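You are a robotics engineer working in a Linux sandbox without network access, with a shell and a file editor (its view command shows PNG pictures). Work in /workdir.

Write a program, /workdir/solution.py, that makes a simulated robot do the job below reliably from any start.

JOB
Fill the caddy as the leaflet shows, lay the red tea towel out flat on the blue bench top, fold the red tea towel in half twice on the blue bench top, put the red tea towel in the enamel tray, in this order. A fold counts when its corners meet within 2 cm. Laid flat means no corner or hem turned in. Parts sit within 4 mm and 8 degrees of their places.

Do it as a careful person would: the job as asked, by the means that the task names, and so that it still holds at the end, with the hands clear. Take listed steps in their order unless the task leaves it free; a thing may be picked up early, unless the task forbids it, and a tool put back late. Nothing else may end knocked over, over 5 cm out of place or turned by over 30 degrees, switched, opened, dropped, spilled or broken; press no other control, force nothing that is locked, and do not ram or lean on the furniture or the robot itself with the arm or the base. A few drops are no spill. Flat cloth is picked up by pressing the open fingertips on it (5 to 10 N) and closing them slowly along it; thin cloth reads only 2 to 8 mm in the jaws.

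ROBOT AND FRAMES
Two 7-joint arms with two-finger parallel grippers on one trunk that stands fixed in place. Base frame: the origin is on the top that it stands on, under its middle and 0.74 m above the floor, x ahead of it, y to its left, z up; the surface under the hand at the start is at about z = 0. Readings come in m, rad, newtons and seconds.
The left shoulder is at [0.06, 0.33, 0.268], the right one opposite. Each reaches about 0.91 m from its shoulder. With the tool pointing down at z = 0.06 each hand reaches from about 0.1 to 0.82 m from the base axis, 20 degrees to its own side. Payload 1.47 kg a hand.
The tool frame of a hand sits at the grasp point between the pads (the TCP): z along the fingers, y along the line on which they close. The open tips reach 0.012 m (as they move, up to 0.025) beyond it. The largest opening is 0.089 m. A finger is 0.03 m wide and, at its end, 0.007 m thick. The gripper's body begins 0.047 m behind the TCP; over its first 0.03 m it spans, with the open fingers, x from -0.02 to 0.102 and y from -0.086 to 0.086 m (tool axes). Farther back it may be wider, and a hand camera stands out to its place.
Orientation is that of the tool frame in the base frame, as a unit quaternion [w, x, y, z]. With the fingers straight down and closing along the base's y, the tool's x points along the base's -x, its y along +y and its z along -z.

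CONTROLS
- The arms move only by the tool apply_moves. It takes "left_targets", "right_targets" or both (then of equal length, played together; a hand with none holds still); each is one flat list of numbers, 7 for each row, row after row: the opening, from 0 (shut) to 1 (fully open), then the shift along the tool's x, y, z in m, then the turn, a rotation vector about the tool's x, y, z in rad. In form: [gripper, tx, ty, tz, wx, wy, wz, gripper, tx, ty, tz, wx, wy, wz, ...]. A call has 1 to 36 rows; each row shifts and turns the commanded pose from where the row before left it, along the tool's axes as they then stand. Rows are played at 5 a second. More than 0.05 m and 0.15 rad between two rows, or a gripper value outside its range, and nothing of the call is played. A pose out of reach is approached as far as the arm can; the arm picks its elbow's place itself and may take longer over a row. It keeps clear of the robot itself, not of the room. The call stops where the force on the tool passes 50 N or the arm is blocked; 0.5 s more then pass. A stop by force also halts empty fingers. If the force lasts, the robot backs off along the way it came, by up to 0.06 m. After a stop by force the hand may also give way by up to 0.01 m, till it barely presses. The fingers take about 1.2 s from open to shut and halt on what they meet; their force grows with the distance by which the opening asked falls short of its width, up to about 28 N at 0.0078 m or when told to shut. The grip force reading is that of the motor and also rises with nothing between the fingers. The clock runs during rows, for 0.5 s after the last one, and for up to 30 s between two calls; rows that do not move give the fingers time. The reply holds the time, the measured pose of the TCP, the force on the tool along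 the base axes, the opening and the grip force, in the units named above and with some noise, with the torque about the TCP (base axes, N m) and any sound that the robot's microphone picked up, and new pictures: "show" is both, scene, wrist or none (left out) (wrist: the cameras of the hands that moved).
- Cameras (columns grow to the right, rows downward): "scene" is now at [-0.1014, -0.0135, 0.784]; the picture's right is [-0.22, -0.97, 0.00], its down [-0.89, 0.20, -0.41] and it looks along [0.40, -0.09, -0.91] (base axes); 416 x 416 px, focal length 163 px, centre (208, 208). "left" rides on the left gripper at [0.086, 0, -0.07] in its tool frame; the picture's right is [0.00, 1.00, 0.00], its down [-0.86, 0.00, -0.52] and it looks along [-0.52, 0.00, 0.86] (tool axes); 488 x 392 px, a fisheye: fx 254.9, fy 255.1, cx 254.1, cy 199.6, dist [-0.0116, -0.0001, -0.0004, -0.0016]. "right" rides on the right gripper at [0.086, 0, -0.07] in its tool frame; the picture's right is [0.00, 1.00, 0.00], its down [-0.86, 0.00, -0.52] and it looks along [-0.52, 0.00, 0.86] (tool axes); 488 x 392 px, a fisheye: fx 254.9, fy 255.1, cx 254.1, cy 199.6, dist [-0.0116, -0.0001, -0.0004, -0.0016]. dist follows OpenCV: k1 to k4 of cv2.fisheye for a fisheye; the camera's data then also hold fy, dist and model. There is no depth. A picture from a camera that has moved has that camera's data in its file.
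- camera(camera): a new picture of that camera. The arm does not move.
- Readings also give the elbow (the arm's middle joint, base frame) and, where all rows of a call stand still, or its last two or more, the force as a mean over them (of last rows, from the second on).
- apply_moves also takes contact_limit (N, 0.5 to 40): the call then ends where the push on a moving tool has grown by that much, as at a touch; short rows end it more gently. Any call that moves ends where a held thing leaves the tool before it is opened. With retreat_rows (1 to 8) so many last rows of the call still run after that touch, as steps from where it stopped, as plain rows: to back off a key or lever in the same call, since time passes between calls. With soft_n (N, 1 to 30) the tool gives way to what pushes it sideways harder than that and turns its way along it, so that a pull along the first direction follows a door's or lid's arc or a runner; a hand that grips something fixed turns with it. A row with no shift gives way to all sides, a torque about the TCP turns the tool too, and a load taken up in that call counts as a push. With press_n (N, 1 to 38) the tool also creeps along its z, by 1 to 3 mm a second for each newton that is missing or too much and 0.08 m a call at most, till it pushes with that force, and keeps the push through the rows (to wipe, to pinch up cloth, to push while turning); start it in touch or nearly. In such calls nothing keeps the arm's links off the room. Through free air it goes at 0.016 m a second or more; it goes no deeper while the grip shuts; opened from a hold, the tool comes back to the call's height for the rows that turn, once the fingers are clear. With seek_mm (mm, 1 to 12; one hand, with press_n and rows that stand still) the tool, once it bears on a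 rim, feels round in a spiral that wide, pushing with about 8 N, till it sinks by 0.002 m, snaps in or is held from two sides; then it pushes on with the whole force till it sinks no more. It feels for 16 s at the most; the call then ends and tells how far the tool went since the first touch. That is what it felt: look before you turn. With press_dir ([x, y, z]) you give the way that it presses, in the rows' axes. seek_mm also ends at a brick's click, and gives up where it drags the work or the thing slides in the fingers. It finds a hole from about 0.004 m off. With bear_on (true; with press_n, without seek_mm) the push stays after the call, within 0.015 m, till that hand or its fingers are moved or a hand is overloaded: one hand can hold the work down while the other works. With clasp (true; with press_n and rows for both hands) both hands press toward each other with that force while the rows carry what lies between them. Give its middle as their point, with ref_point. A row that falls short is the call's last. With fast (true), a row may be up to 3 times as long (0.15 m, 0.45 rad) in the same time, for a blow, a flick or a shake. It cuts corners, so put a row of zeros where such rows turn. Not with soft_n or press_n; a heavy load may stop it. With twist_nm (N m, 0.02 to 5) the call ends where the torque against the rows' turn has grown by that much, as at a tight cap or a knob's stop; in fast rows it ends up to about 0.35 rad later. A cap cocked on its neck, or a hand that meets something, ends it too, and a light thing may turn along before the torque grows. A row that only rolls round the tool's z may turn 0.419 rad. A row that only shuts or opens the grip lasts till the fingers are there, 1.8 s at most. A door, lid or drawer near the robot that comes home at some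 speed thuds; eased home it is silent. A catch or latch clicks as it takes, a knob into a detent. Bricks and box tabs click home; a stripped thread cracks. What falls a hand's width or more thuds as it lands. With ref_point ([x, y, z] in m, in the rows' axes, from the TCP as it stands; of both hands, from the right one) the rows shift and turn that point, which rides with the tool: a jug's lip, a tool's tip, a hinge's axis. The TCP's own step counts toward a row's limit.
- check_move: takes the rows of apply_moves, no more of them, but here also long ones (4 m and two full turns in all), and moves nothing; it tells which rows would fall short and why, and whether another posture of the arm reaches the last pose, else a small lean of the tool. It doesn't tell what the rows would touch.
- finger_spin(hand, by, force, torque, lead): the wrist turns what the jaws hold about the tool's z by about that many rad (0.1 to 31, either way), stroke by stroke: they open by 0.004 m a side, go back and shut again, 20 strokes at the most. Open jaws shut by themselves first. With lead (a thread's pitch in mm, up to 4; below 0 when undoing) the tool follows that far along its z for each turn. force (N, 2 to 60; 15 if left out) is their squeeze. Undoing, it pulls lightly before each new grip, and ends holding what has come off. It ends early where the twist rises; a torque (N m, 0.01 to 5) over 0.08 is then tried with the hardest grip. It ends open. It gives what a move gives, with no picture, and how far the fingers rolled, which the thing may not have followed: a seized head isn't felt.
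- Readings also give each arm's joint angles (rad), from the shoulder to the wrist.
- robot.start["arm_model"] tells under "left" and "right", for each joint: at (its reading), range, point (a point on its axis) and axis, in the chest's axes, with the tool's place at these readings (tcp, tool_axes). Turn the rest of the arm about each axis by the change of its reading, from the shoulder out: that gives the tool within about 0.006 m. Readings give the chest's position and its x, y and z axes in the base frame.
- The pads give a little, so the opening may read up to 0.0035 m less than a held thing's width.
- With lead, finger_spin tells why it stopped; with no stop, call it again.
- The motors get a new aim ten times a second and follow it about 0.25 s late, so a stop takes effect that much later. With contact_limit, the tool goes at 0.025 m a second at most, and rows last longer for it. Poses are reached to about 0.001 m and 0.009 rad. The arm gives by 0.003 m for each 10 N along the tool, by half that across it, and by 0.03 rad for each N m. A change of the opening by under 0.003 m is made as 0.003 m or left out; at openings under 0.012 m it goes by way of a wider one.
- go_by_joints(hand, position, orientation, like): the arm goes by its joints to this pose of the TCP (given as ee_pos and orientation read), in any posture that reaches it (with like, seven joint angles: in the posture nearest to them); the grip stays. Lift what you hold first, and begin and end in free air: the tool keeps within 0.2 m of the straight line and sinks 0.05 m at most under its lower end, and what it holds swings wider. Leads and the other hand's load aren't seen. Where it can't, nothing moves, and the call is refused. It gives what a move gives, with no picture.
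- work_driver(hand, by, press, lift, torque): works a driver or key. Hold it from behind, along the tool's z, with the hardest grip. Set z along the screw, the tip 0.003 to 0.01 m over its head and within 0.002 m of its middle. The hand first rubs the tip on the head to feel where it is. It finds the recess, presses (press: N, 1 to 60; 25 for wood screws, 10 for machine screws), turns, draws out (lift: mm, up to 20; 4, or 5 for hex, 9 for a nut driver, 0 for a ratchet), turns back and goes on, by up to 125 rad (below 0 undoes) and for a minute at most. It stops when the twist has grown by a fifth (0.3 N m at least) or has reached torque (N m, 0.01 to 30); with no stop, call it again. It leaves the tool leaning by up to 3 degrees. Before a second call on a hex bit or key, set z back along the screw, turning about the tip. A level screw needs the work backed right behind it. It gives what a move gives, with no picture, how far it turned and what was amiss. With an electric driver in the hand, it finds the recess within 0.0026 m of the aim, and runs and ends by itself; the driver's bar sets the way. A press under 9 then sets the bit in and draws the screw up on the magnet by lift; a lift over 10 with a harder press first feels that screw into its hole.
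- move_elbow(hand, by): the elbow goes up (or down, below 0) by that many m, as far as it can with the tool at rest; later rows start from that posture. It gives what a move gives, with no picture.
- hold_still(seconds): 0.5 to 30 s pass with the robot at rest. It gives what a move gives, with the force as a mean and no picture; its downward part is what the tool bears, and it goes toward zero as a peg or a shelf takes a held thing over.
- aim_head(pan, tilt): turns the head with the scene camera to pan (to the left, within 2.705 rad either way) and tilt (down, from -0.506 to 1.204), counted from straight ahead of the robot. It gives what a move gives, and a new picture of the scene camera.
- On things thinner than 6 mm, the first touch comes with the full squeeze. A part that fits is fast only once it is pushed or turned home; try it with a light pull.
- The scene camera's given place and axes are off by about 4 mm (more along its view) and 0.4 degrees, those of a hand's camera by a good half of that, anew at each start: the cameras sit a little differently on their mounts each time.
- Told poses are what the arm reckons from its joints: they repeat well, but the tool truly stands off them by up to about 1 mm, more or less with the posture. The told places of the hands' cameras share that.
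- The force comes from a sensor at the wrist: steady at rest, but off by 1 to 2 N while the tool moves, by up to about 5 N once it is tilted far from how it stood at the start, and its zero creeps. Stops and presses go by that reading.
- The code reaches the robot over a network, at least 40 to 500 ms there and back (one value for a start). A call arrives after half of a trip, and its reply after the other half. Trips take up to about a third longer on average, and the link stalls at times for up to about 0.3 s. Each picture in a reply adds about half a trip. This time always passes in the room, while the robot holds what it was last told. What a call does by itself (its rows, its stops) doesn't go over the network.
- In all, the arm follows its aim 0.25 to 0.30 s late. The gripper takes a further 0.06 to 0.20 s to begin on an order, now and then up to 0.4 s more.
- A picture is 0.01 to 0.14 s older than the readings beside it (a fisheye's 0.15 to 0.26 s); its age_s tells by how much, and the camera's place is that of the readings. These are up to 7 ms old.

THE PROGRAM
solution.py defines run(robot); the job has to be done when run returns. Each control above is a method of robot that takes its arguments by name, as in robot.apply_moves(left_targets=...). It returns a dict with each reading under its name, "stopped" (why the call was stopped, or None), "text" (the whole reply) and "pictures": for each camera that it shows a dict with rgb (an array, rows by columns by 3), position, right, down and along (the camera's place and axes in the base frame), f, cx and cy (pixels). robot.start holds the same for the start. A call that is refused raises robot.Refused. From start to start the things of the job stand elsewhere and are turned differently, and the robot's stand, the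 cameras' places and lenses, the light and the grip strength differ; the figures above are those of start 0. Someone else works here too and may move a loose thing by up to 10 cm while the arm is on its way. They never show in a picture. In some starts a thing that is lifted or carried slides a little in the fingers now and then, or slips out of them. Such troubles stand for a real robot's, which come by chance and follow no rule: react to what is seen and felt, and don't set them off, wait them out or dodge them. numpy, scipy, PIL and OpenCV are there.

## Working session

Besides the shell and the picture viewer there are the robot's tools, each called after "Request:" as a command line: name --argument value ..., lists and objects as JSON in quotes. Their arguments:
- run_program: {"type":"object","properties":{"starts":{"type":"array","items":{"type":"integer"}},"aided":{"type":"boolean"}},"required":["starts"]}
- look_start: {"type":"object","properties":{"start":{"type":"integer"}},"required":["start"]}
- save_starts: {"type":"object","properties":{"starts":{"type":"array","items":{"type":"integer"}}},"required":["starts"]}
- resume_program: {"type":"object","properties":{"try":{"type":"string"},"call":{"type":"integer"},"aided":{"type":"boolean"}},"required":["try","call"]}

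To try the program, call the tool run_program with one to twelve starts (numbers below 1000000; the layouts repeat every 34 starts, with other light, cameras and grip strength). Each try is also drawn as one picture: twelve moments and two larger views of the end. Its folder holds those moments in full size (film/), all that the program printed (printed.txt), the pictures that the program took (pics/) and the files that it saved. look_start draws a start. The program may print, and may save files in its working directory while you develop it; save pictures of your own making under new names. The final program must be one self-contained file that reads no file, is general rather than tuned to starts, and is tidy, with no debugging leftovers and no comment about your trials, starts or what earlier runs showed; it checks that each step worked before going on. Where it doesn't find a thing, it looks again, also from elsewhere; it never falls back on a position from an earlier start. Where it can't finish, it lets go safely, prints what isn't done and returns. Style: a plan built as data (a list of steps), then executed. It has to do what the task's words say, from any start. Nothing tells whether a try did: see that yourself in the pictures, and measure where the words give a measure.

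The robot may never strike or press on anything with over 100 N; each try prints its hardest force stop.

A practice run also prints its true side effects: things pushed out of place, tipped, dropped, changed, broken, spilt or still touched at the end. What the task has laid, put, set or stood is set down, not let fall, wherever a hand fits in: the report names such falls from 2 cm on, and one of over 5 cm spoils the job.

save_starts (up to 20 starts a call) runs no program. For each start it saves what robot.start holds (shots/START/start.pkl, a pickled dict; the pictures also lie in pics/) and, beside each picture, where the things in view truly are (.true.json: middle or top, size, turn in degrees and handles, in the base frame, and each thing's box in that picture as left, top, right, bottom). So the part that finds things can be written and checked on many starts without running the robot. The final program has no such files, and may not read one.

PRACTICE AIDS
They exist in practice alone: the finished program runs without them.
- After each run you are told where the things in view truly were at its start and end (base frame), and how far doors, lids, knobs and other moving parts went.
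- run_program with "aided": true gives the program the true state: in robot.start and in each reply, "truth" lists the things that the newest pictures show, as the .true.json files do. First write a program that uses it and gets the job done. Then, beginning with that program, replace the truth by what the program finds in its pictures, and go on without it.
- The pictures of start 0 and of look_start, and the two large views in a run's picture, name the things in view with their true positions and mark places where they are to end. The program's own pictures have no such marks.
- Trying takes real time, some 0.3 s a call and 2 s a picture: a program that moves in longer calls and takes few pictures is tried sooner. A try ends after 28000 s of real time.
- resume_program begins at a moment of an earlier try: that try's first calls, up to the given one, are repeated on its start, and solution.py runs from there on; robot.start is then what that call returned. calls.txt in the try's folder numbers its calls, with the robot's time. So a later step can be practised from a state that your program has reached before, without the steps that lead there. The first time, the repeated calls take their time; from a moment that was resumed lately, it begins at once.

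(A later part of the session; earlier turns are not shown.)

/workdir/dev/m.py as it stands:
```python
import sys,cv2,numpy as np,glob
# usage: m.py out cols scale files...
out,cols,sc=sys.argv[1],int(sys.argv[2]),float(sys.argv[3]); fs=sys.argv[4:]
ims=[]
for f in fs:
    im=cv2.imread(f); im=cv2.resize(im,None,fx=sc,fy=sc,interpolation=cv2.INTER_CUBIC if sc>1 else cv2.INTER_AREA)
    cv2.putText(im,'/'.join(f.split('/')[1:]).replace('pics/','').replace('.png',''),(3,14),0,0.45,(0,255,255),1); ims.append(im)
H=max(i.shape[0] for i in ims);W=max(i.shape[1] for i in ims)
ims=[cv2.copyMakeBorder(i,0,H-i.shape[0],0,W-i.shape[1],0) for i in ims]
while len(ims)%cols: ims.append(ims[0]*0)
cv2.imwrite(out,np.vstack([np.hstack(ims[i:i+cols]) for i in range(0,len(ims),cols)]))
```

View /workdir/dev/v.png

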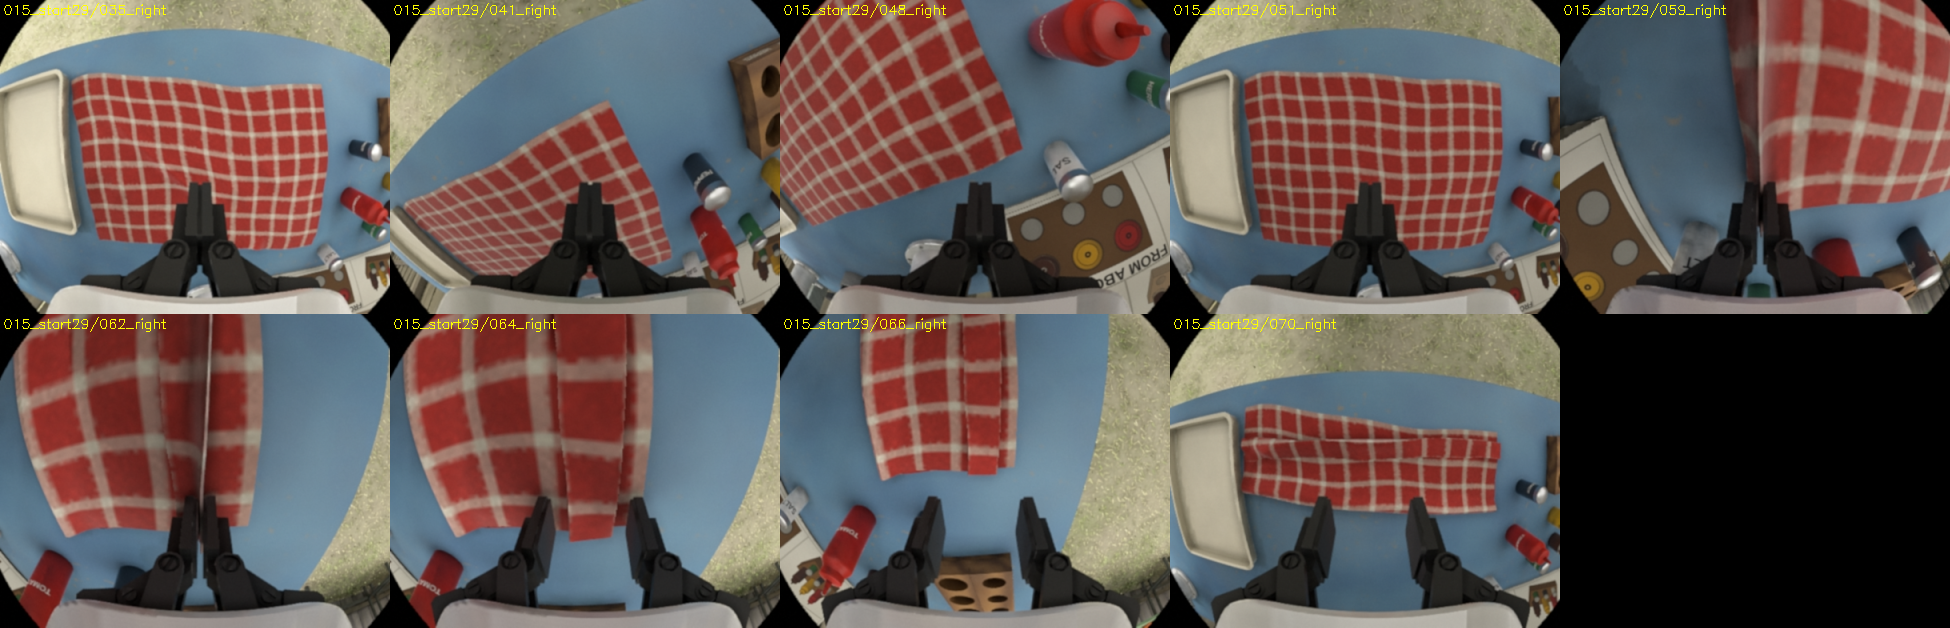

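```bash
cd /workdir; cat dev/base0.py; cat dev/base1.py; cat dev/show.sh; ls runs | tail -20
```

```text
import numpy as np, cv2, pickle, time
from scipy.spatial.transform import Rotation as Rot
D=np.radians
OPEN=0.089
LOG=open('log.txt','w',buffering=1)
def log(*a): print(*a,file=LOG)
np.set_printoptions(precision=3,suppress=True)
def quat_R(q): return Rot.from_quat([q[1],q[2],q[3],q[0]]).as_matrix()
def down(yaw, tilt=0.0, roll=0.0):
    """tool z down, tool x along yaw; tilt>0 swings the fingers toward the tool's -x"""
    c,s=np.cos(yaw),np.sin(yaw)
    R=np.array([[c,s,0],[s,-c,0],[0,0,-1.]])
    return R@Rot.from_rotvec([0,-tilt,0]).as_matrix()@Rot.from_rotvec([roll,0,0]).as_matrix()
def yaw_of(R): return np.arctan2(R[0,1],-R[1,1])
SH={'left':np.array([0.06,0.33]),'right':np.array([0.06,-0.33])}
def wrap(a): return (a+np.pi)%(2*np.pi)-np.pi
class Bot:
    def __init__(s,robot):
        s.r=robot; s.last=robot.start; s.grip={h:min(1.0,s.last[h+'_gripper_width']/0.0888) for h in('left','right')}; s.log=[]
        for h in s.grip:
            if s.last[h+'_finger_force']>5: s.grip[h]=0.0
    def pose(s,h): return np.array(s.last[h+'_ee_pos']),quat_R(s.last[h+'_orientation'])
    def truth(s): return {t['name']:t for t in s.last.get('truth',[])}
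    def send(s,rows,**kw):
        n=len(next(iter(rows.values())))
        for i in range(0,n,36):
            s.last=s.r.apply_moves(**{h+'_targets':[float(v) for r in rr[i:i+36] for v in r] for h,rr in rows.items()},**kw)
            for l in s.last['text'].split('\n'):
                if not l.startswith(('left_','right_','clock','chest','head','left joints','right joints')): log('  >>',l)
            if s.last['stopped']: break
        for h in rows: log(' ',h,'at',s.last[h+'_ee_pos'],'F',s.last[h+'_ft_force'],'w',s.last[h+'_gripper_width'],s.last[h+'_finger_force'],'t',s.last['clock'])
        return s.last
    def multi(s,paths,step=0.04,turn=0.14,**kw):
        cur={h:s.pose(h) for h in paths}; rows={h:[] for h in paths}
        for k in range(len(next(iter(paths.values())))):
            n=1
            for h in paths:
                p,R=cur[h]; q,Q=paths[h][k]
                n=int(max(n,np.ceil(np.linalg.norm(np.array(q)-p)/step),np.ceil(Rot.from_matrix(R.T@Q).magnitude()/turn)))
            for h in paths:
                p,R=cur[h]; q,Q=paths[h][k]; q=np.array(q,float)
                w=Rot.from_matrix(R.T@Q).as_rotvec()/n; d=(q-p)/n; dR=Rot.from_rotvec(w).as_matrix()
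                for i in range(n):
                    rows[h].append([s.grip[h],*(R.T@d),*w]); R=R@dR
                cur[h]=(q,Q)
        return s.send(rows,**kw)
    def go(s,h,*wps,**kw): return s.multi({h:wps},**kw)
    def goto(s,h,q,yaw,tilt=0,roll=0,**kw):
        p,R=s.pose(h); q=np.array(q,float)
        az=lambda p:np.arctan2(*(p[:2]-SH[h])[::-1])
        y0=yaw_of(R); a=wrap(y0-az(p)); b=wrap(yaw-az(q))
        y1=y0+(b-a)+wrap(az(q)-az(p))
        n=int(abs(y1-y0)//1.5)+1
        return s.go(h,*[(p+(q-p)*k/n,down(y0+(y1-y0)*k/n,tilt,roll)) for k in range(1,n+1)],**kw)
    def rel(s,h,d,**kw):
        p,R=s.pose(h); return s.go(h,(p+d,R),**kw)
    def jaws(s,hs,g,n=1,extra=0,**kw):
        hs=[hs] if isinstance(hs,str) else hs
        rows={h:[[s.grip[h]+(g-s.grip[h])*min(1,(i+1)/n),0,0,0,0,0,0] for i in range(n+extra)] for h in hs}
        for h in hs: s.grip[h]=g
        return s.send(rows,**kw)
    def look(s,c):
        r=s.r.camera(camera=c); s.log.append(r); s.last={**s.last,'truth':r.get('truth',[])}
        t=s.truth().get('red tea towel')
        if t: log('  towel',t['own_corners'],t['lies_open'],t['top_z'])
        return r['pictures'][c]

    def az(s,h,p): return np.arctan2(*(np.array(p)[:2]-SH[h])[::-1])
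    def goto2(s,tg,**kw):
        pl={};n=1
        for h,(q,yaw,*rest) in tg.items():
            p,R=s.pose(h); q=np.array(q,float)
            y0=yaw_of(R); a=wrap(y0-s.az(h,p)); b=wrap(yaw-s.az(h,q))
            y1=y0+(b-a)+wrap(s.az(h,q)-s.az(h,p)); n=max(n,int(abs(y1-y0)//1.5)+1); pl[h]=(p,q,y0,y1,rest)
        return s.multi({h:[(p+(q-p)*k/n,down(y0+(y1-y0)*k/n,*rest)) for k in range(1,n+1)] for h,(p,q,y0,y1,rest) in pl.items()},**kw)
    def pinch(s,tg,w=0.03,f=6,z=0.034):
        for h in tg: s.grip[h]=w/OPEN
        s.goto2({h:([*p[:2],0.08],y) for h,(p,y) in tg.items()})
        s.goto2({h:([*p[:2],z],y) for h,(p,y) in tg.items()},step=0.02)
        ws=[w]*6+list(np.arange(w-0.005,0.0125,-0.005))+[0,0]
        for h in tg: s.grip[h]=0
        return s.send({h:[[x/OPEN,0,0,0,0,0,0] for x in ws] for h in tg},press_n=f)
    def carry(s,hs,offs,**kw):
        P={h:s.pose(h) for h in hs}
        return s.multi({h:[(P[h][0]+np.array(o),P[h][1]) for o in offs] for h in hs},**kw)
    def corners(s):
        return np.array(s.truth()['red tea towel']['own_corners'])
def unit(v): v=np.array(v,float); return v/np.linalg.norm(v)
def ang(v): return np.arctan2(v[1],v[0])
def rot2(v,a): return np.array([v[0]*np.cos(a)-v[1]*np.sin(a),v[0]*np.sin(a)+v[1]*np.cos(a)])
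LR=['left','right']
def slide(b,tg,f=4,step=0.012):
    """tg: hand->(list of xy, list of yaw)"""
    for h in tg: b.grip[h]=0
    b.goto2({h:([*P[0],0.08],Y[0]) for h,(P,Y) in tg.items()})
    b.goto2({h:([*P[0],0.032],Y[0]) for h,(P,Y) in tg.items()},step=0.025)
    rows={h:[[0]*7]*5 for h in tg}
    n=int(max(np.linalg.norm(P[1]-P[0]) for P,Y in tg.values())/step)+1
    for h,(P,Y) in tg.items():
        for k in range(n):
            R=down(Y[0]+(Y[1]-Y[0])*k/n)
            rows[h]=rows[h]+[[0,*(R.T@np.array([*(P[1]-P[0]),0])/n),0,0,-(Y[1]-Y[0])/n]]
    b.send(rows,press_n=f)
    b.carry(list(tg),[[0,0,0.1]])
def frame(c):
    u=rot2(unit(c[1]-c[3]),-np.arctan2(0.31,0.45)); v=rot2(u,np.pi/2)
    return (c[1]+c[3])/2,u,v
def pin(b,h,p,yaw,f=8):
    b.grip[h]=0
    b.goto2({h:([*p,0.09],yaw)}); b.goto2({h:([*p,0.032],yaw)},step=0.025)
    b.send({h:[[0]*7]*5},press_n=f,bear_on=True)
def overview(b,m):
    b.goto2({'left':([0.4,0.12,0.2],D(-30))})
    b.goto2({'right':([m[0]+0.02,m[1],0.22],D(0),D(-20))})
    b.look('right')
def flatten(b,M):
    c=b.corners()[:,:2]; m,u,v=frame(c)
    U=np.array([0,1.]);V=np.array([-1.,0]); da=ang(U)-ang(u)
    loc={'left':(0.11,0.105),'right':(-0.165,-0.105)}
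    slide(b,{h:([m+a*u+e*v,M+a*U+e*V],[D(-20),D(-20)+da]) for h,(a,e) in loc.items()},step=0.006)
    b.look('right')
    c=b.corners()[:,:2]; m,u,v=frame(c)
    f2=m-0.225*u+0.155*v; n=unit(f2-c[2])
    pin(b,'left',c[2]-0.16*n,D(-25))
    slide(b,{'right':([c[2]+0.015*n,f2-0.025*n],[ang(n)+np.pi/2]*2)})
    b.look('right')
    b.carry(['left'],[[0,0,0.08]])
    c=b.corners()[:,:2]
    f0=m+0.225*u-0.155*v; n=unit(f0-c[0])
    pin(b,'right',c[0]-0.17*n,D(-20))
    slide(b,{'left':([c[0]+0.015*n,f0-0.03*n],[ang(n)-np.pi/2]*2)})
    b.carry(['right'],[[0,0,0.08]])
    overview(b,M)
def square(b,M):
    U=np.array([0,1.]);V=np.array([-1.,0])
    S=np.array([[1,-1],[1,1],[-1,1],[-1,-1]])
    tgt=np.array([M+0.225*s[0]*U+0.155*s[1]*V for s in S]); ins=np.array([-0.03*(s[0]*U+s[1]*V) for s in S])
    for i,j in[(1,3),(0,2)]:
        c=b.corners()[:,:2]
        slide(b,{h:([c[k]+ins[k],tgt[k]+ins[k]],[D(-25)]*2) for h,k in(('left',i),('right',j))},step=0.006)
        b.look('right')
    overview(b,M)
def fold1(b,w=0.034,g=0.027,f=9,roll=0):
    c=b.corners()[:,:2]
    u=unit(c[0]+c[1]-c[2]-c[3]); v=rot2(u,np.pi/2)
    G={'left':c[1]-0.022*u-g*v,'right':c[2]+0.022*u-g*v}
    hem=g+w/2
    E={'left':c[0]-0.022*u+hem*v,'right':c[3]+0.022*u+hem*v}
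    Y={'left':ang(-u),'right':ang(u)}
    b.goto2({h:([*G[h],0.15],Y[h]) for h in LR})
    b.pinch({h:(G[h],Y[h]) for h in LR},w=w,f=f)
    b.carry(LR,[[0.005,0,0.02]])
    b.look('right')
    s=0.155-g-w/2
    P=[(0.45,0.025+0.85*s),(0.6,0.025+0.8*s),(0.9,0.05),(1,0.032)]
    b.multi({h:[([*(G[h]+(E[h]-G[h])*t),z],down(Y[h])) for t,z in P] for h in LR},step=0.02)
    b.look('right')
    b.jaws(LR,0.045/OPEN,extra=1)
    b.look('right')
    b.carry(LR,[[0.0,0,0.08]],step=0.02)
    b.look('right')
    overview(b,c.mean(0)+[0.05,0])
#!/bin/bash
# show.sh N cols scale : montage of program pictures of the last N runs, and logs
cd /workdir; RS=$(ls -dt runs/* | head -${1:-1} | sort)
for R in $RS; do echo == $R; grep -E "${4:-.}" $R/log.txt; done
python3 dev/m.py dev/v.png ${2:-4} ${3:-1} $(for R in $RS; do ls $R/pics/*.png | grep -v /000_; done); date
002_start1
004_start0
005_start0
006_start29
007_start14
007_start2
007_start26
007_start29
008_start29
009_start29
010_start29
011_start14
011_start21
011_start26
011_start29
012_start29
013_start29
014_start29
015_start29
```

```bash
cd /workdir; cat dev/tab.txt | head -80; cat shots/0/pics/000_scene.true.json | head -150; ls shots/0/pics
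```

```text
--- 0 L [0.4617, -0.0354, 0.2508] R [0.0683, -0.7304, 0.2948] [-0.225, 1.15] [-0.0, 0.0, 0.268]
   sauce caddy [0.497, -0.673, 0.017] [0.188, 0.12, 0.034] 100.0
   tomato sauce bottle [0.262, -0.492, 0.065] [0.042, 0.042, 0.13] 70.0
   mustard bottle [0.37, -0.644, 0.065] [0.042, 0.042, 0.13] 105.0
   relish bottle [0.398, -0.833, 0.065] [0.042, 0.042, 0.13] -137.0
   salt pot [0.256, -0.585, 0.035] [0.032, 0.032, 0.07] 15.0
   pepper pot [0.348, -0.561, 0.035] [0.032, 0.032, 0.07] -8.0
   herb pot [0.273, -0.718, 0.035] [0.032, 0.032, 0.07] 79.0
   red tea towel [0.312, -0.293, 0.003] own [[0.385, -0.255, 0.002], [0.136, -0.082, 0.004], [0.298, -0.318, 0.002], [0.483, -0.504, 0.004]] 0.025 0.72
   blue bench top [0.24, -0.3, 0.0] [1.38, 0.7] 90.0
   towel tray [0.395, 0.045, 0.004] [0.217, 0.292] 90.0
   leaflet [0.045, -0.658, 0.133] [0.42, 0.193, 0.265] 81.0
   enamel tray [0.395, 0.045, 0.015] [0.225, 0.3, 0.03] 90.0
--- 1 L [0.4627, -0.0047, 0.2821] R [0.0688, -0.7301, 0.2913] [-0.166, 1.201] [-0.0, -0.0001, 0.268]
   sauce caddy [0.516, -0.576, 0.017] [0.188, 0.12, 0.034] 94.0
   tomato sauce bottle [0.208, -0.483, 0.065] [0.042, 0.042, 0.13] 100.0
   mustard bottle [0.343, -0.675, 0.065] [0.042, 0.042, 0.13] 5.0
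   relish bottle [0.303, -0.774, 0.065] [0.042, 0.042, 0.13] 31.0
   salt pot [0.482, -0.786, 0.035] [0.032, 0.032, 0.07] 90.0
   pepper pot [0.314, -0.477, 0.035] [0.032, 0.032, 0.07] -26.0
   herb pot [0.197, -0.575, 0.035] [0.032, 0.032, 0.07] -124.0
   red tea towel [0.416, -0.248, 0.003] own [[0.489, -0.208, 0.002], [0.234, -0.043, 0.004], [0.405, -0.273, 0.002], [0.593, -0.454, 0.004]] 0.025 0.72
   blue bench top [0.24, -0.25, 0.0] [1.38, 0.7] 90.0
   towel tray [0.395, 0.095, 0.004] [0.217, 0.292] 90.0
   leaflet [0.037, -0.64, 0.133] [0.42, 0.193, 0.265] 94.0
   enamel tray [0.395, 0.095, 0.015] [0.225, 0.3, 0.03] 90.0
--- 2 L [0.3895, -0.0407, 0.3231] R [0.0685, -0.7305, 0.259] [-0.26, 1.182] [-0.0002, -0.0001, 0.2681]
   sauce caddy [0.481, -0.634, 0.017] [0.188, 0.12, 0.034] 99.0
   tomato sauce bottle [0.223, -0.537, 0.065] [0.042, 0.042, 0.13] 164.0
   mustard bottle [0.32, -0.835, 0.065] [0.042, 0.042, 0.13] 127.0
   relish bottle [0.25, -0.711, 0.065] [0.042, 0.042, 0.13] 68.0
   salt pot [0.521, -0.788, 0.035] [0.032, 0.032, 0.07] -81.0
   pepper pot [0.414, -0.846, 0.035] [0.032, 0.032, 0.07] 29.0
   herb pot [0.307, -0.634, 0.035] [0.032, 0.032, 0.07] -90.0
   red tea towel [0.318, -0.291, 0.003] own [[0.39, -0.25, 0.002], [0.133, -0.088, 0.004], [0.307, -0.316, 0.002], [0.498, -0.494, 0.004]] 0.025 0.72
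   blue bench top [0.24, -0.3, 0.0] [1.38, 0.7] 90.0
   towel tray [0.395, 0.045, 0.004] [0.217, 0.292] 90.0
   leaflet [0.069, -0.622, 0.133] [0.42, 0.193, 0.265] 87.0
   enamel tray [0.395, 0.045, 0.015] [0.225, 0.3, 0.03] 90.0
--- 3 L [0.3876, -0.0549, 0.2846] R [0.0681, -0.7305, 0.3518] [-0.258, 1.206] [-0.0001, -0.0, 0.2681]
   sauce caddy [0.506, -0.653, 0.017] [0.188, 0.12, 0.034] 86.0
   tomato sauce bottle [0.224, -0.671, 0.065] [0.042, 0.042, 0.13] -95.0
   mustard bottle [0.308, -0.792, 0.065] [0.042, 0.042, 0.13] -123.0
   relish bottle [0.15, -0.44, 0.065] [0.042, 0.042, 0.13] -43.0
   salt pot [0.212, -0.778, 0.035] [0.032, 0.032, 0.07] -10.0
   pepper pot [0.39, -0.646, 0.035] [0.032, 0.032, 0.07] -39.0
   herb pot [0.352, -0.578, 0.035] [0.032, 0.032, 0.07] -52.0
   red tea towel [0.331, -0.295, 0.003] own [[0.404, -0.256, 0.002], [0.152, -0.087, 0.004], [0.318, -0.319, 0.002], [0.505, -0.503, 0.004]] 0.024 0.72
   blue bench top [0.24, -0.3, 0.0] [1.38, 0.7] 90.0
   towel tray [0.395, 0.045, 0.004] [0.217, 0.292] 90.0
   leaflet [0.017, -0.722, 0.133] [0.42, 0.193, 0.265] 94.0
   enamel tray [0.395, 0.045, 0.015] [0.225, 0.3, 0.03] 90.0
--- 4 L [0.3847, -0.0729, 0.3123] R [0.0681, -0.7305, 0.2488] [-0.248, 1.197] [-0.0001, 0.0, 0.268]
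   sauce caddy [0.49, -0.675, 0.017] [0.188, 0.12, 0.034] 83.0
   tomato sauce bottle [0.267, -0.471, 0.065] [0.042, 0.042, 0.13] -164.0
   mustard bottle [0.291, -0.551, 0.065] [0.042, 0.042, 0.13] 171.0
   relish bottle [0.268, -0.711, 0.065] [0.042, 0.042, 0.13] 119.0
   salt pot [0.263, -0.634, 0.035] [0.032, 0.032, 0.07] 145.0
   pepper pot [0.365, -0.527, 0.035] [0.032, 0.032, 0.07] -10.0
   herb pot [0.315, -0.822, 0.035] [0.032, 0.032, 0.07] -14.0
   red tea towel [0.401, -0.303, 0.003] own [[0.476, -0.266, 0.002], [0.228, -0.09, 0.004], [0.388, -0.327, 0.002], [0.569, -0.516, 0.004]] 0.024 0.72
   blue bench top [0.24, -0.3, 0.0] [1.38, 0.7] 90.0
   towel tray [0.395, 0.045, 0.004] [0.217, 0.292] 90.0
   leaflet [0.038, -0.659, 0.133] [0.42, 0.193, 0.265] 95.0
   enamel tray [0.395, 0.045, 0.015] [0.225, 0.3, 0.03] 90.0
--- 5 L [0.532, -0.0056, 0.2629] R [0.0692, -0.7301, 0.2863] [-0.175, 1.169] [0.0001, 0.0002, 0.268]
   sauce caddy [0.489, -0.702, 0.017] [0.188, 0.12, 0.034] 72.0
   tomato sauce bottle [0.545, -0.511, 0.065] [0.042, 0.042, 0.13] 68.0
   mustard bottle [0.377, -0.495, 0.065] [0.042, 0.042, 0.13] -7.0
   relish bottle [0.251, -0.675, 0.065] [0.042, 0.042, 0.13] 42.0
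   salt pot [0.307, -0.471, 0.035] [0.032, 0.032, 0.07] 157.0
   pepper pot [0.173, -0.419, 0.035] [0.032, 0.032, 0.07] -152.0
   herb pot [0.357, -0.771, 0.035] [0.032, 0.032, 0.07] 91.0
   red tea towel [0.373, -0.258, 0.003] own [[0.445, -0.219, 0.002], [0.19, -0.054, 0.004], [0.361, -0.283, 0.002], [0.551, -0.463, 0.004]] 0.024 0.72
   blue bench top [0.24, -0.25, 0.0] [1.38, 0.7] 90.0
   towel tray [0.395, 0.095, 0.004] [0.217, 0.292] 90.0
   leaflet [0.065, -0.679, 0.133] [0.42, 0.193, 0.265] 81.0
   enamel tray [0.395, 0.095, 0.015] [0.225, 0.3, 0.03] 90.0
--- 6 L [0.4563, -0.0723, 0.2591] R [0.0685, -0.7306, 0.3161] [-0.093, 1.183] [-0.0, -0.0001, 0.268]
   sauce caddy [0.489, -0.563, 0.017] [0.188, 0.12, 0.034] 93.0
{"time_s": 0.0, "things": [{"name": "sauce caddy", "centre": [0.497, -0.673, 0.017], "size": [0.188, 0.12, 0.034], "yaw": 100.0, "tilt": 0, "foot_top_z": [0.0, 0.034], "box": [273, 137, 303, 162]}, {"name": "tomato sauce bottle", "centre": [0.262, -0.492, 0.065], "size": [0.042, 0.042, 0.13], "yaw": 70.0, "tilt": 0, "foot_top_z": [0.0, 0.13]}, {"name": "mustard bottle", "centre": [0.37, -0.644, 0.065], "size": [0.042, 0.042, 0.13], "yaw": 105.0, "tilt": 0, "foot_top_z": [0.0, 0.13]}, {"name": "relish bottle", "centre": [0.398, -0.833, 0.065], "size": [0.042, 0.042, 0.13], "yaw": -137.0, "tilt": 0, "foot_top_z": [0.0, 0.13]}, {"name": "salt pot", "centre": [0.256, -0.585, 0.035], "size": [0.032, 0.032, 0.07], "yaw": 15.0, "tilt": 0, "foot_top_z": [0.0, 0.07]}, {"name": "pepper pot", "centre": [0.348, -0.561, 0.035], "size": [0.032, 0.032, 0.07], "yaw": -8.0, "tilt": 0, "foot_top_z": [0.0, 0.07]}, {"name": "herb pot", "centre": [0.273, -0.718, 0.035], "size": [0.032, 0.032, 0.07], "yaw": 79.0, "tilt": 0, "foot_top_z": [0.0, 0.07]}, {"name": "red tea towel",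 "centre": [0.312, -0.293, 0.003], "corners": [[0.483, -0.504, 0.004], [0.443, -0.172, 0.011], [0.136, -0.082, 0.004], [0.164, -0.372, 0.008]], "top_z": 0.025, "own_corners": [[0.385, -0.255, 0.002], [0.136, -0.082, 0.004], [0.298, -0.318, 0.002], [0.483, -0.504, 0.004]], "lies_open": 0.72, "box": [211, 158, 271, 227]}, {"name": "blue bench top", "top": [0.24, -0.3, 0.0], "size": [1.38, 0.7], "yaw": 90.0}, {"name": "towel tray", "top": [0.395, 0.045, 0.004], "size": [0.217, 0.292], "yaw": 90.0}, {"name": "leaflet", "centre": [0.045, -0.658, 0.133], "size": [0.42, 0.193, 0.265], "yaw": 81.0, "tilt": 0, "foot_top_z": [0.0, 0.265], "box": [287, 201, 416, 241]}, {"name": "enamel tray", "centre": [0.395, 0.045, 0.015], "size": [0.225, 0.3, 0.03], "yaw": 90.0, "tilt": 0, "foot_top_z": [0.0, 0.03], "box": [154, 160, 204, 216]}]}000_left.json
000_left.png
000_left.true.json
000_right.json
000_right.png
000_right.true.json
000_scene.json
000_scene.png
000_scene.true.json
```

```bash
cd /workdir; python3 dev/m.py dev/v.png 3 1.3 start0/pics/000_scene.png start0/pics/000_left.png start0/pics/000_right.png; cat runs/015_start29/calls.txt; python3 -c "
import pickle
s=pickle.load(open('shots/0/start.pkl','rb'))
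import pprint; pprint.pprint(s['arm_model'])
print(s.keys())"
```

```text
1 0.8 s apply_moves
2 6.4 s apply_moves
3 8.4 s apply_moves
4 9.4 s apply_moves
5 12.6 s apply_moves
6 13.9 s apply_moves
7 14.0 s camera
8 15.6 s apply_moves
9 16.8 s apply_moves
10 18.4 s apply_moves
11 20.0 s apply_moves
12 21.0 s apply_moves
13 26.1 s apply_moves
14 27.3 s apply_moves
15 27.4 s camera
16 28.6 s apply_moves
17 30.9 s apply_moves
18 32.9 s apply_moves
19 34.5 s apply_moves
20 35.6 s apply_moves
21 36.6 s apply_moves
22 41.0 s apply_moves
23 42.3 s apply_moves
24 43.3 s apply_moves
25 46.0 s apply_moves
26 47.6 s apply_moves
27 47.7 s camera
28 50.7 s apply_moves
29 51.7 s apply_moves
30 54.1 s apply_moves
31 56.0 s apply_moves
32 56.1 s camera
33 58.9 s apply_moves
34 60.7 s apply_moves
35 62.6 s apply_moves
36 64.0 s apply_moves
37 64.0 s camera
38 66.2 s apply_moves
39 68.2 s apply_moves
40 68.2 s camera
41 73.9 s apply_moves
42 74.9 s apply_moves
43 76.1 s apply_moves
44 85.1 s apply_moves
45 85.9 s apply_moves
46 85.9 s camera
47 90.6 s apply_moves
48 90.7 s camera
49 92.5 s apply_moves
50 92.5 s camera
51 94.2 s apply_moves
52 94.2 s camera
53 96.5 s apply_moves
54 99.9 s apply_moves
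55 99.9 s camera
{'left': {'at': [0.62937, 0.23387, 0.1227, 1.68424, -0.02967, 1.22557, -2.3815],
          'axis': [[0.0, 0.0, -1.0],
                   [0.5886, 0.8084, 0.0],
                   [-0.1874, 0.1365, -0.9728],
                   [0.6804, 0.7323, -0.0284],
                   [-0.6827, 0.6474, 0.3387],
                   [0.688, 0.7257, -0.0004],
                   [0.0005, 0.0, 1.0]],
          'point': [[0.06, 0.33, 0.0],
                    [0.06, 0.33, 0.0],
                    [0.1149, 0.29, 0.2851],
                    [0.1521, 0.255, 0.273],
                    [0.4066, 0.0169, 0.2298],
                    [0.4066, 0.0169, 0.2298],
                    [0.4617, -0.0354, 0.1328]],
          'range': [[-3.05433, 3.05433],
                    [-2.02458, 2.05949],
                    [-3.05433, 3.05433],
                    [-0.05236, 3.15905],
                    [-3.05433, 3.05433],
                    [-1.65806, 3.10669],
                    [-3.05433, 3.05433]],
          'slides': [False, False, False, False, False, False, False],
          'tcp': [0.4616, -0.0354, -0.017],
          'tool_axes': [[-1.0, -0.0013, 0.0005],
                        [-0.0013, 1.0, 0.0],
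                        [-0.0005, 0.0, -1.0]]},
 'right': {'at': [-1.39173,
                  -0.26721,
                  -0.13998,
                  2.12267,
                  -0.03822,
                  1.28421,
                  1.62595],
           'axis': [[0.0, 0.0, 1.0],
                    [0.984, 0.1781, 0.0],
                    [-0.047, 0.2598, 0.9645],
                    [0.9984, 0.044, 0.0368],
                    [0.0526, -0.9577, -0.283],
                    [0.9985, 0.0548, 0.0002],
                    [0.0002, 0.0004, -1.0]],
           'point': [[0.06, -0.33, 0.0],
                     [0.06, -0.33, 0.0],
                     [0.0462, -0.2539, 0.2826],
                     [0.0479, -0.3045, 0.2964],
                     [0.0642, -0.6546, 0.2737],
                     [0.0642, -0.6546, 0.2737],
                     [0.0684, -0.7304, 0.1767]],
           'range': [[-3.05433, 3.05433],
                     [-2.02458, 2.05949],
                     [-3.05433, 3.05433],
                     [-0.05236, 3.15905],
                     [-3.05433, 3.05433],
                     [-1.65806, 3.10669],
                     [-3.05433, 3.05433]],
           'slides': [False, False, False, False, False, False, False],
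           'tcp': [0.0684, -0.7304, 0.0269],
           'tool_axes': [[-1.0, 0.0003, -0.0002],
                         [0.0003, 1.0, 0.0004],
                         [0.0002, 0.0004, -1.0]]}}
dict_keys(['stopped', 'text', 'clock', 'left_ee_pos', 'left_orientation', 'left_ft_force', 'left_torque', 'left_gripper_width', 'left_finger_force', 'left_joint angles', 'left_elbow', 'right_ee_pos', 'right_orientation', 'right_ft_force', 'right_torque', 'right_gripper_width', 'right_finger_force', 'right_joint angles', 'right_elbow', 'chest position', 'chest axes', 'head pan, tilt', 'pictures', 'arm_model'])
```

View /workdir/dev/v.png

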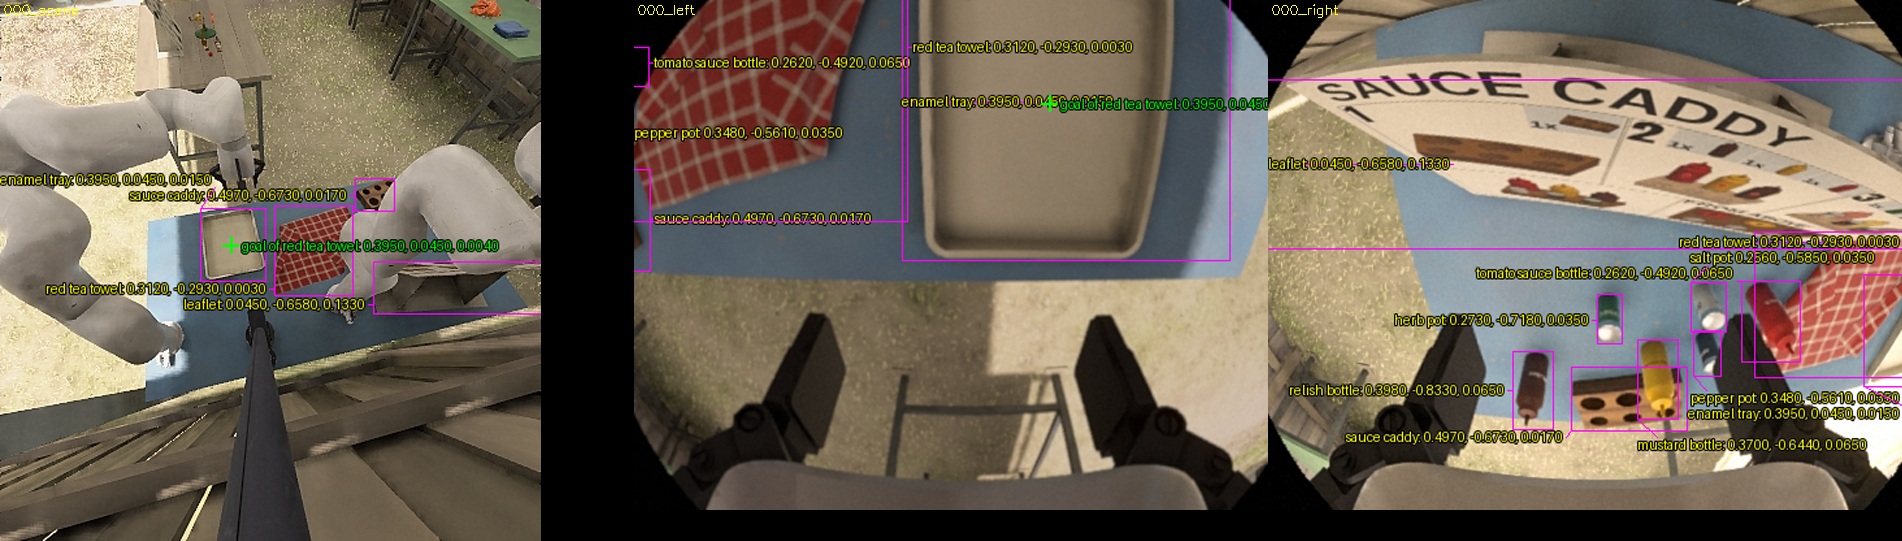

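```bash
cd /workdir; ls runs/015_start29/pics/*.png; python3 dev/m.py dev/v.png 3 1.3 $(ls runs/015_start29/pics/*.png | tail -6); tail -40 runs/015_start29/log.txt
```

```text
runs/015_start29/pics/035_right.png
runs/015_start29/pics/041_right.png
runs/015_start29/pics/048_right.png
runs/015_start29/pics/051_right.png
runs/015_start29/pics/059_right.png
runs/015_start29/pics/062_right.png
runs/015_start29/pics/064_right.png
runs/015_start29/pics/066_right.png
runs/015_start29/pics/070_right.png
  right at [0.2463, -0.5014, 0.1514] F [-0.1, 0.1, 0.0] w 0.0 22.5 t 73.9
  >> hardest press of base, trunk or arm so far: 86 N
  >> stops so far: 1
  left at [0.2454, -0.1038, 0.0802] F [0.5, 0.3, 0.7] w 0.034 0.1 t 74.9
  right at [0.2395, -0.5111, 0.0805] F [-0.2, 0.2, -0.2] w 0.034 0.1 t 74.9
  >> hardest press of base, trunk or arm so far: 86 N
  >> stops so far: 1
  left at [0.246, -0.103, 0.0335] F [-0.2, 0.2, 0.5] w 0.034 0.0 t 76.1
  right at [0.2391, -0.5122, 0.0336] F [-0.1, 0.1, 0.0] w 0.034 0.0 t 76.1
  >> hardest press of base, trunk or arm so far: 86 N
  >> stops so far: 1
  left at [0.2465, -0.1055, 0.0262] F [-0.3, 0.4, 7.5] w 0.0037 4.4 t 85.1
  right at [0.2403, -0.5125, 0.0261] F [-4.2, 5.2, 25.2] w 0.0033 4.0 t 85.1
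  >> hardest press of base, trunk or arm so far: 86 N
  >> stops so far: 1
  left at [0.25, -0.1031, 0.0409] F [0.0, -0.5, 0.5] w 0.003 3.4 t 85.9
  right at [0.2438, -0.5107, 0.0421] F [-0.3, 0.7, -0.4] w 0.003 3.4 t 85.9
  towel [[0.522, -0.072, 0.001], [0.237, -0.086, 0.005], [0.236, -0.532, 0.004], [0.51, -0.529, 0.001]] 0.92 0.031
  >> hardest press of base, trunk or arm so far: 86 N
  >> stops so far: 1
  left at [0.4856, -0.0974, 0.0318] F [-0.3, -1.0, 0.8] w 0.003 2.8 t 90.6
  right at [0.4787, -0.5071, 0.0314] F [0.0, 1.3, 0.0] w 0.003 3.1 t 90.6
  towel [[0.552, -0.078, 0.001], [0.469, -0.081, 0.005], [0.463, -0.528, 0.004], [0.512, -0.525, 0.001]] 0.48 0.021
  >> hardest press of base, trunk or arm so far: 86 N
  >> stops so far: 1
  left at [0.4858, -0.0973, 0.0318] F [0.3, 0.1, 0.3] w 0.0444 0.1 t 92.5
  right at [0.4786, -0.5074, 0.0314] F [-0.1, 0.2, -0.1] w 0.0451 0.1 t 92.5
  towel [[0.555, -0.081, 0.001], [0.459, -0.08, 0.004], [0.465, -0.524, 0.016], [0.511, -0.524, 0.001]] 0.49 0.018
  >> hardest press of base, trunk or arm so far: 86 N
  >> stops so far: 1
  left at [0.4852, -0.0978, 0.1119] F [0.1, -0.1, 0.0] w 0.0444 0.1 t 94.2
  right at [0.4772, -0.5075, 0.1113] F [0.0, 0.2, 0.1] w 0.0451 0.0 t 94.2
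  towel [[0.555, -0.081, 0.001], [0.459, -0.08, 0.004], [0.465, -0.524, 0.016], [0.511, -0.524, 0.001]] 0.49 0.018
  >> hardest press of base, trunk or arm so far: 86 N
  >> stops so far: 1
  left at [0.3993, 0.1195, 0.2003] F [0.5, -0.2, 0.4] w 0.0444 0.0 t 96.5
  >> hardest press of base, trunk or arm so far: 86 N
  >> stops so far: 1
  right at [0.4401, -0.3048, 0.2204] F [0.0, 0.2, -0.6] w 0.0451 0.1 t 99.9
  towel [[0.555, -0.081, 0.001], [0.459, -0.08, 0.004], [0.465, -0.524, 0.016], [0.511, -0.524, 0.001]] 0.49 0.018
```

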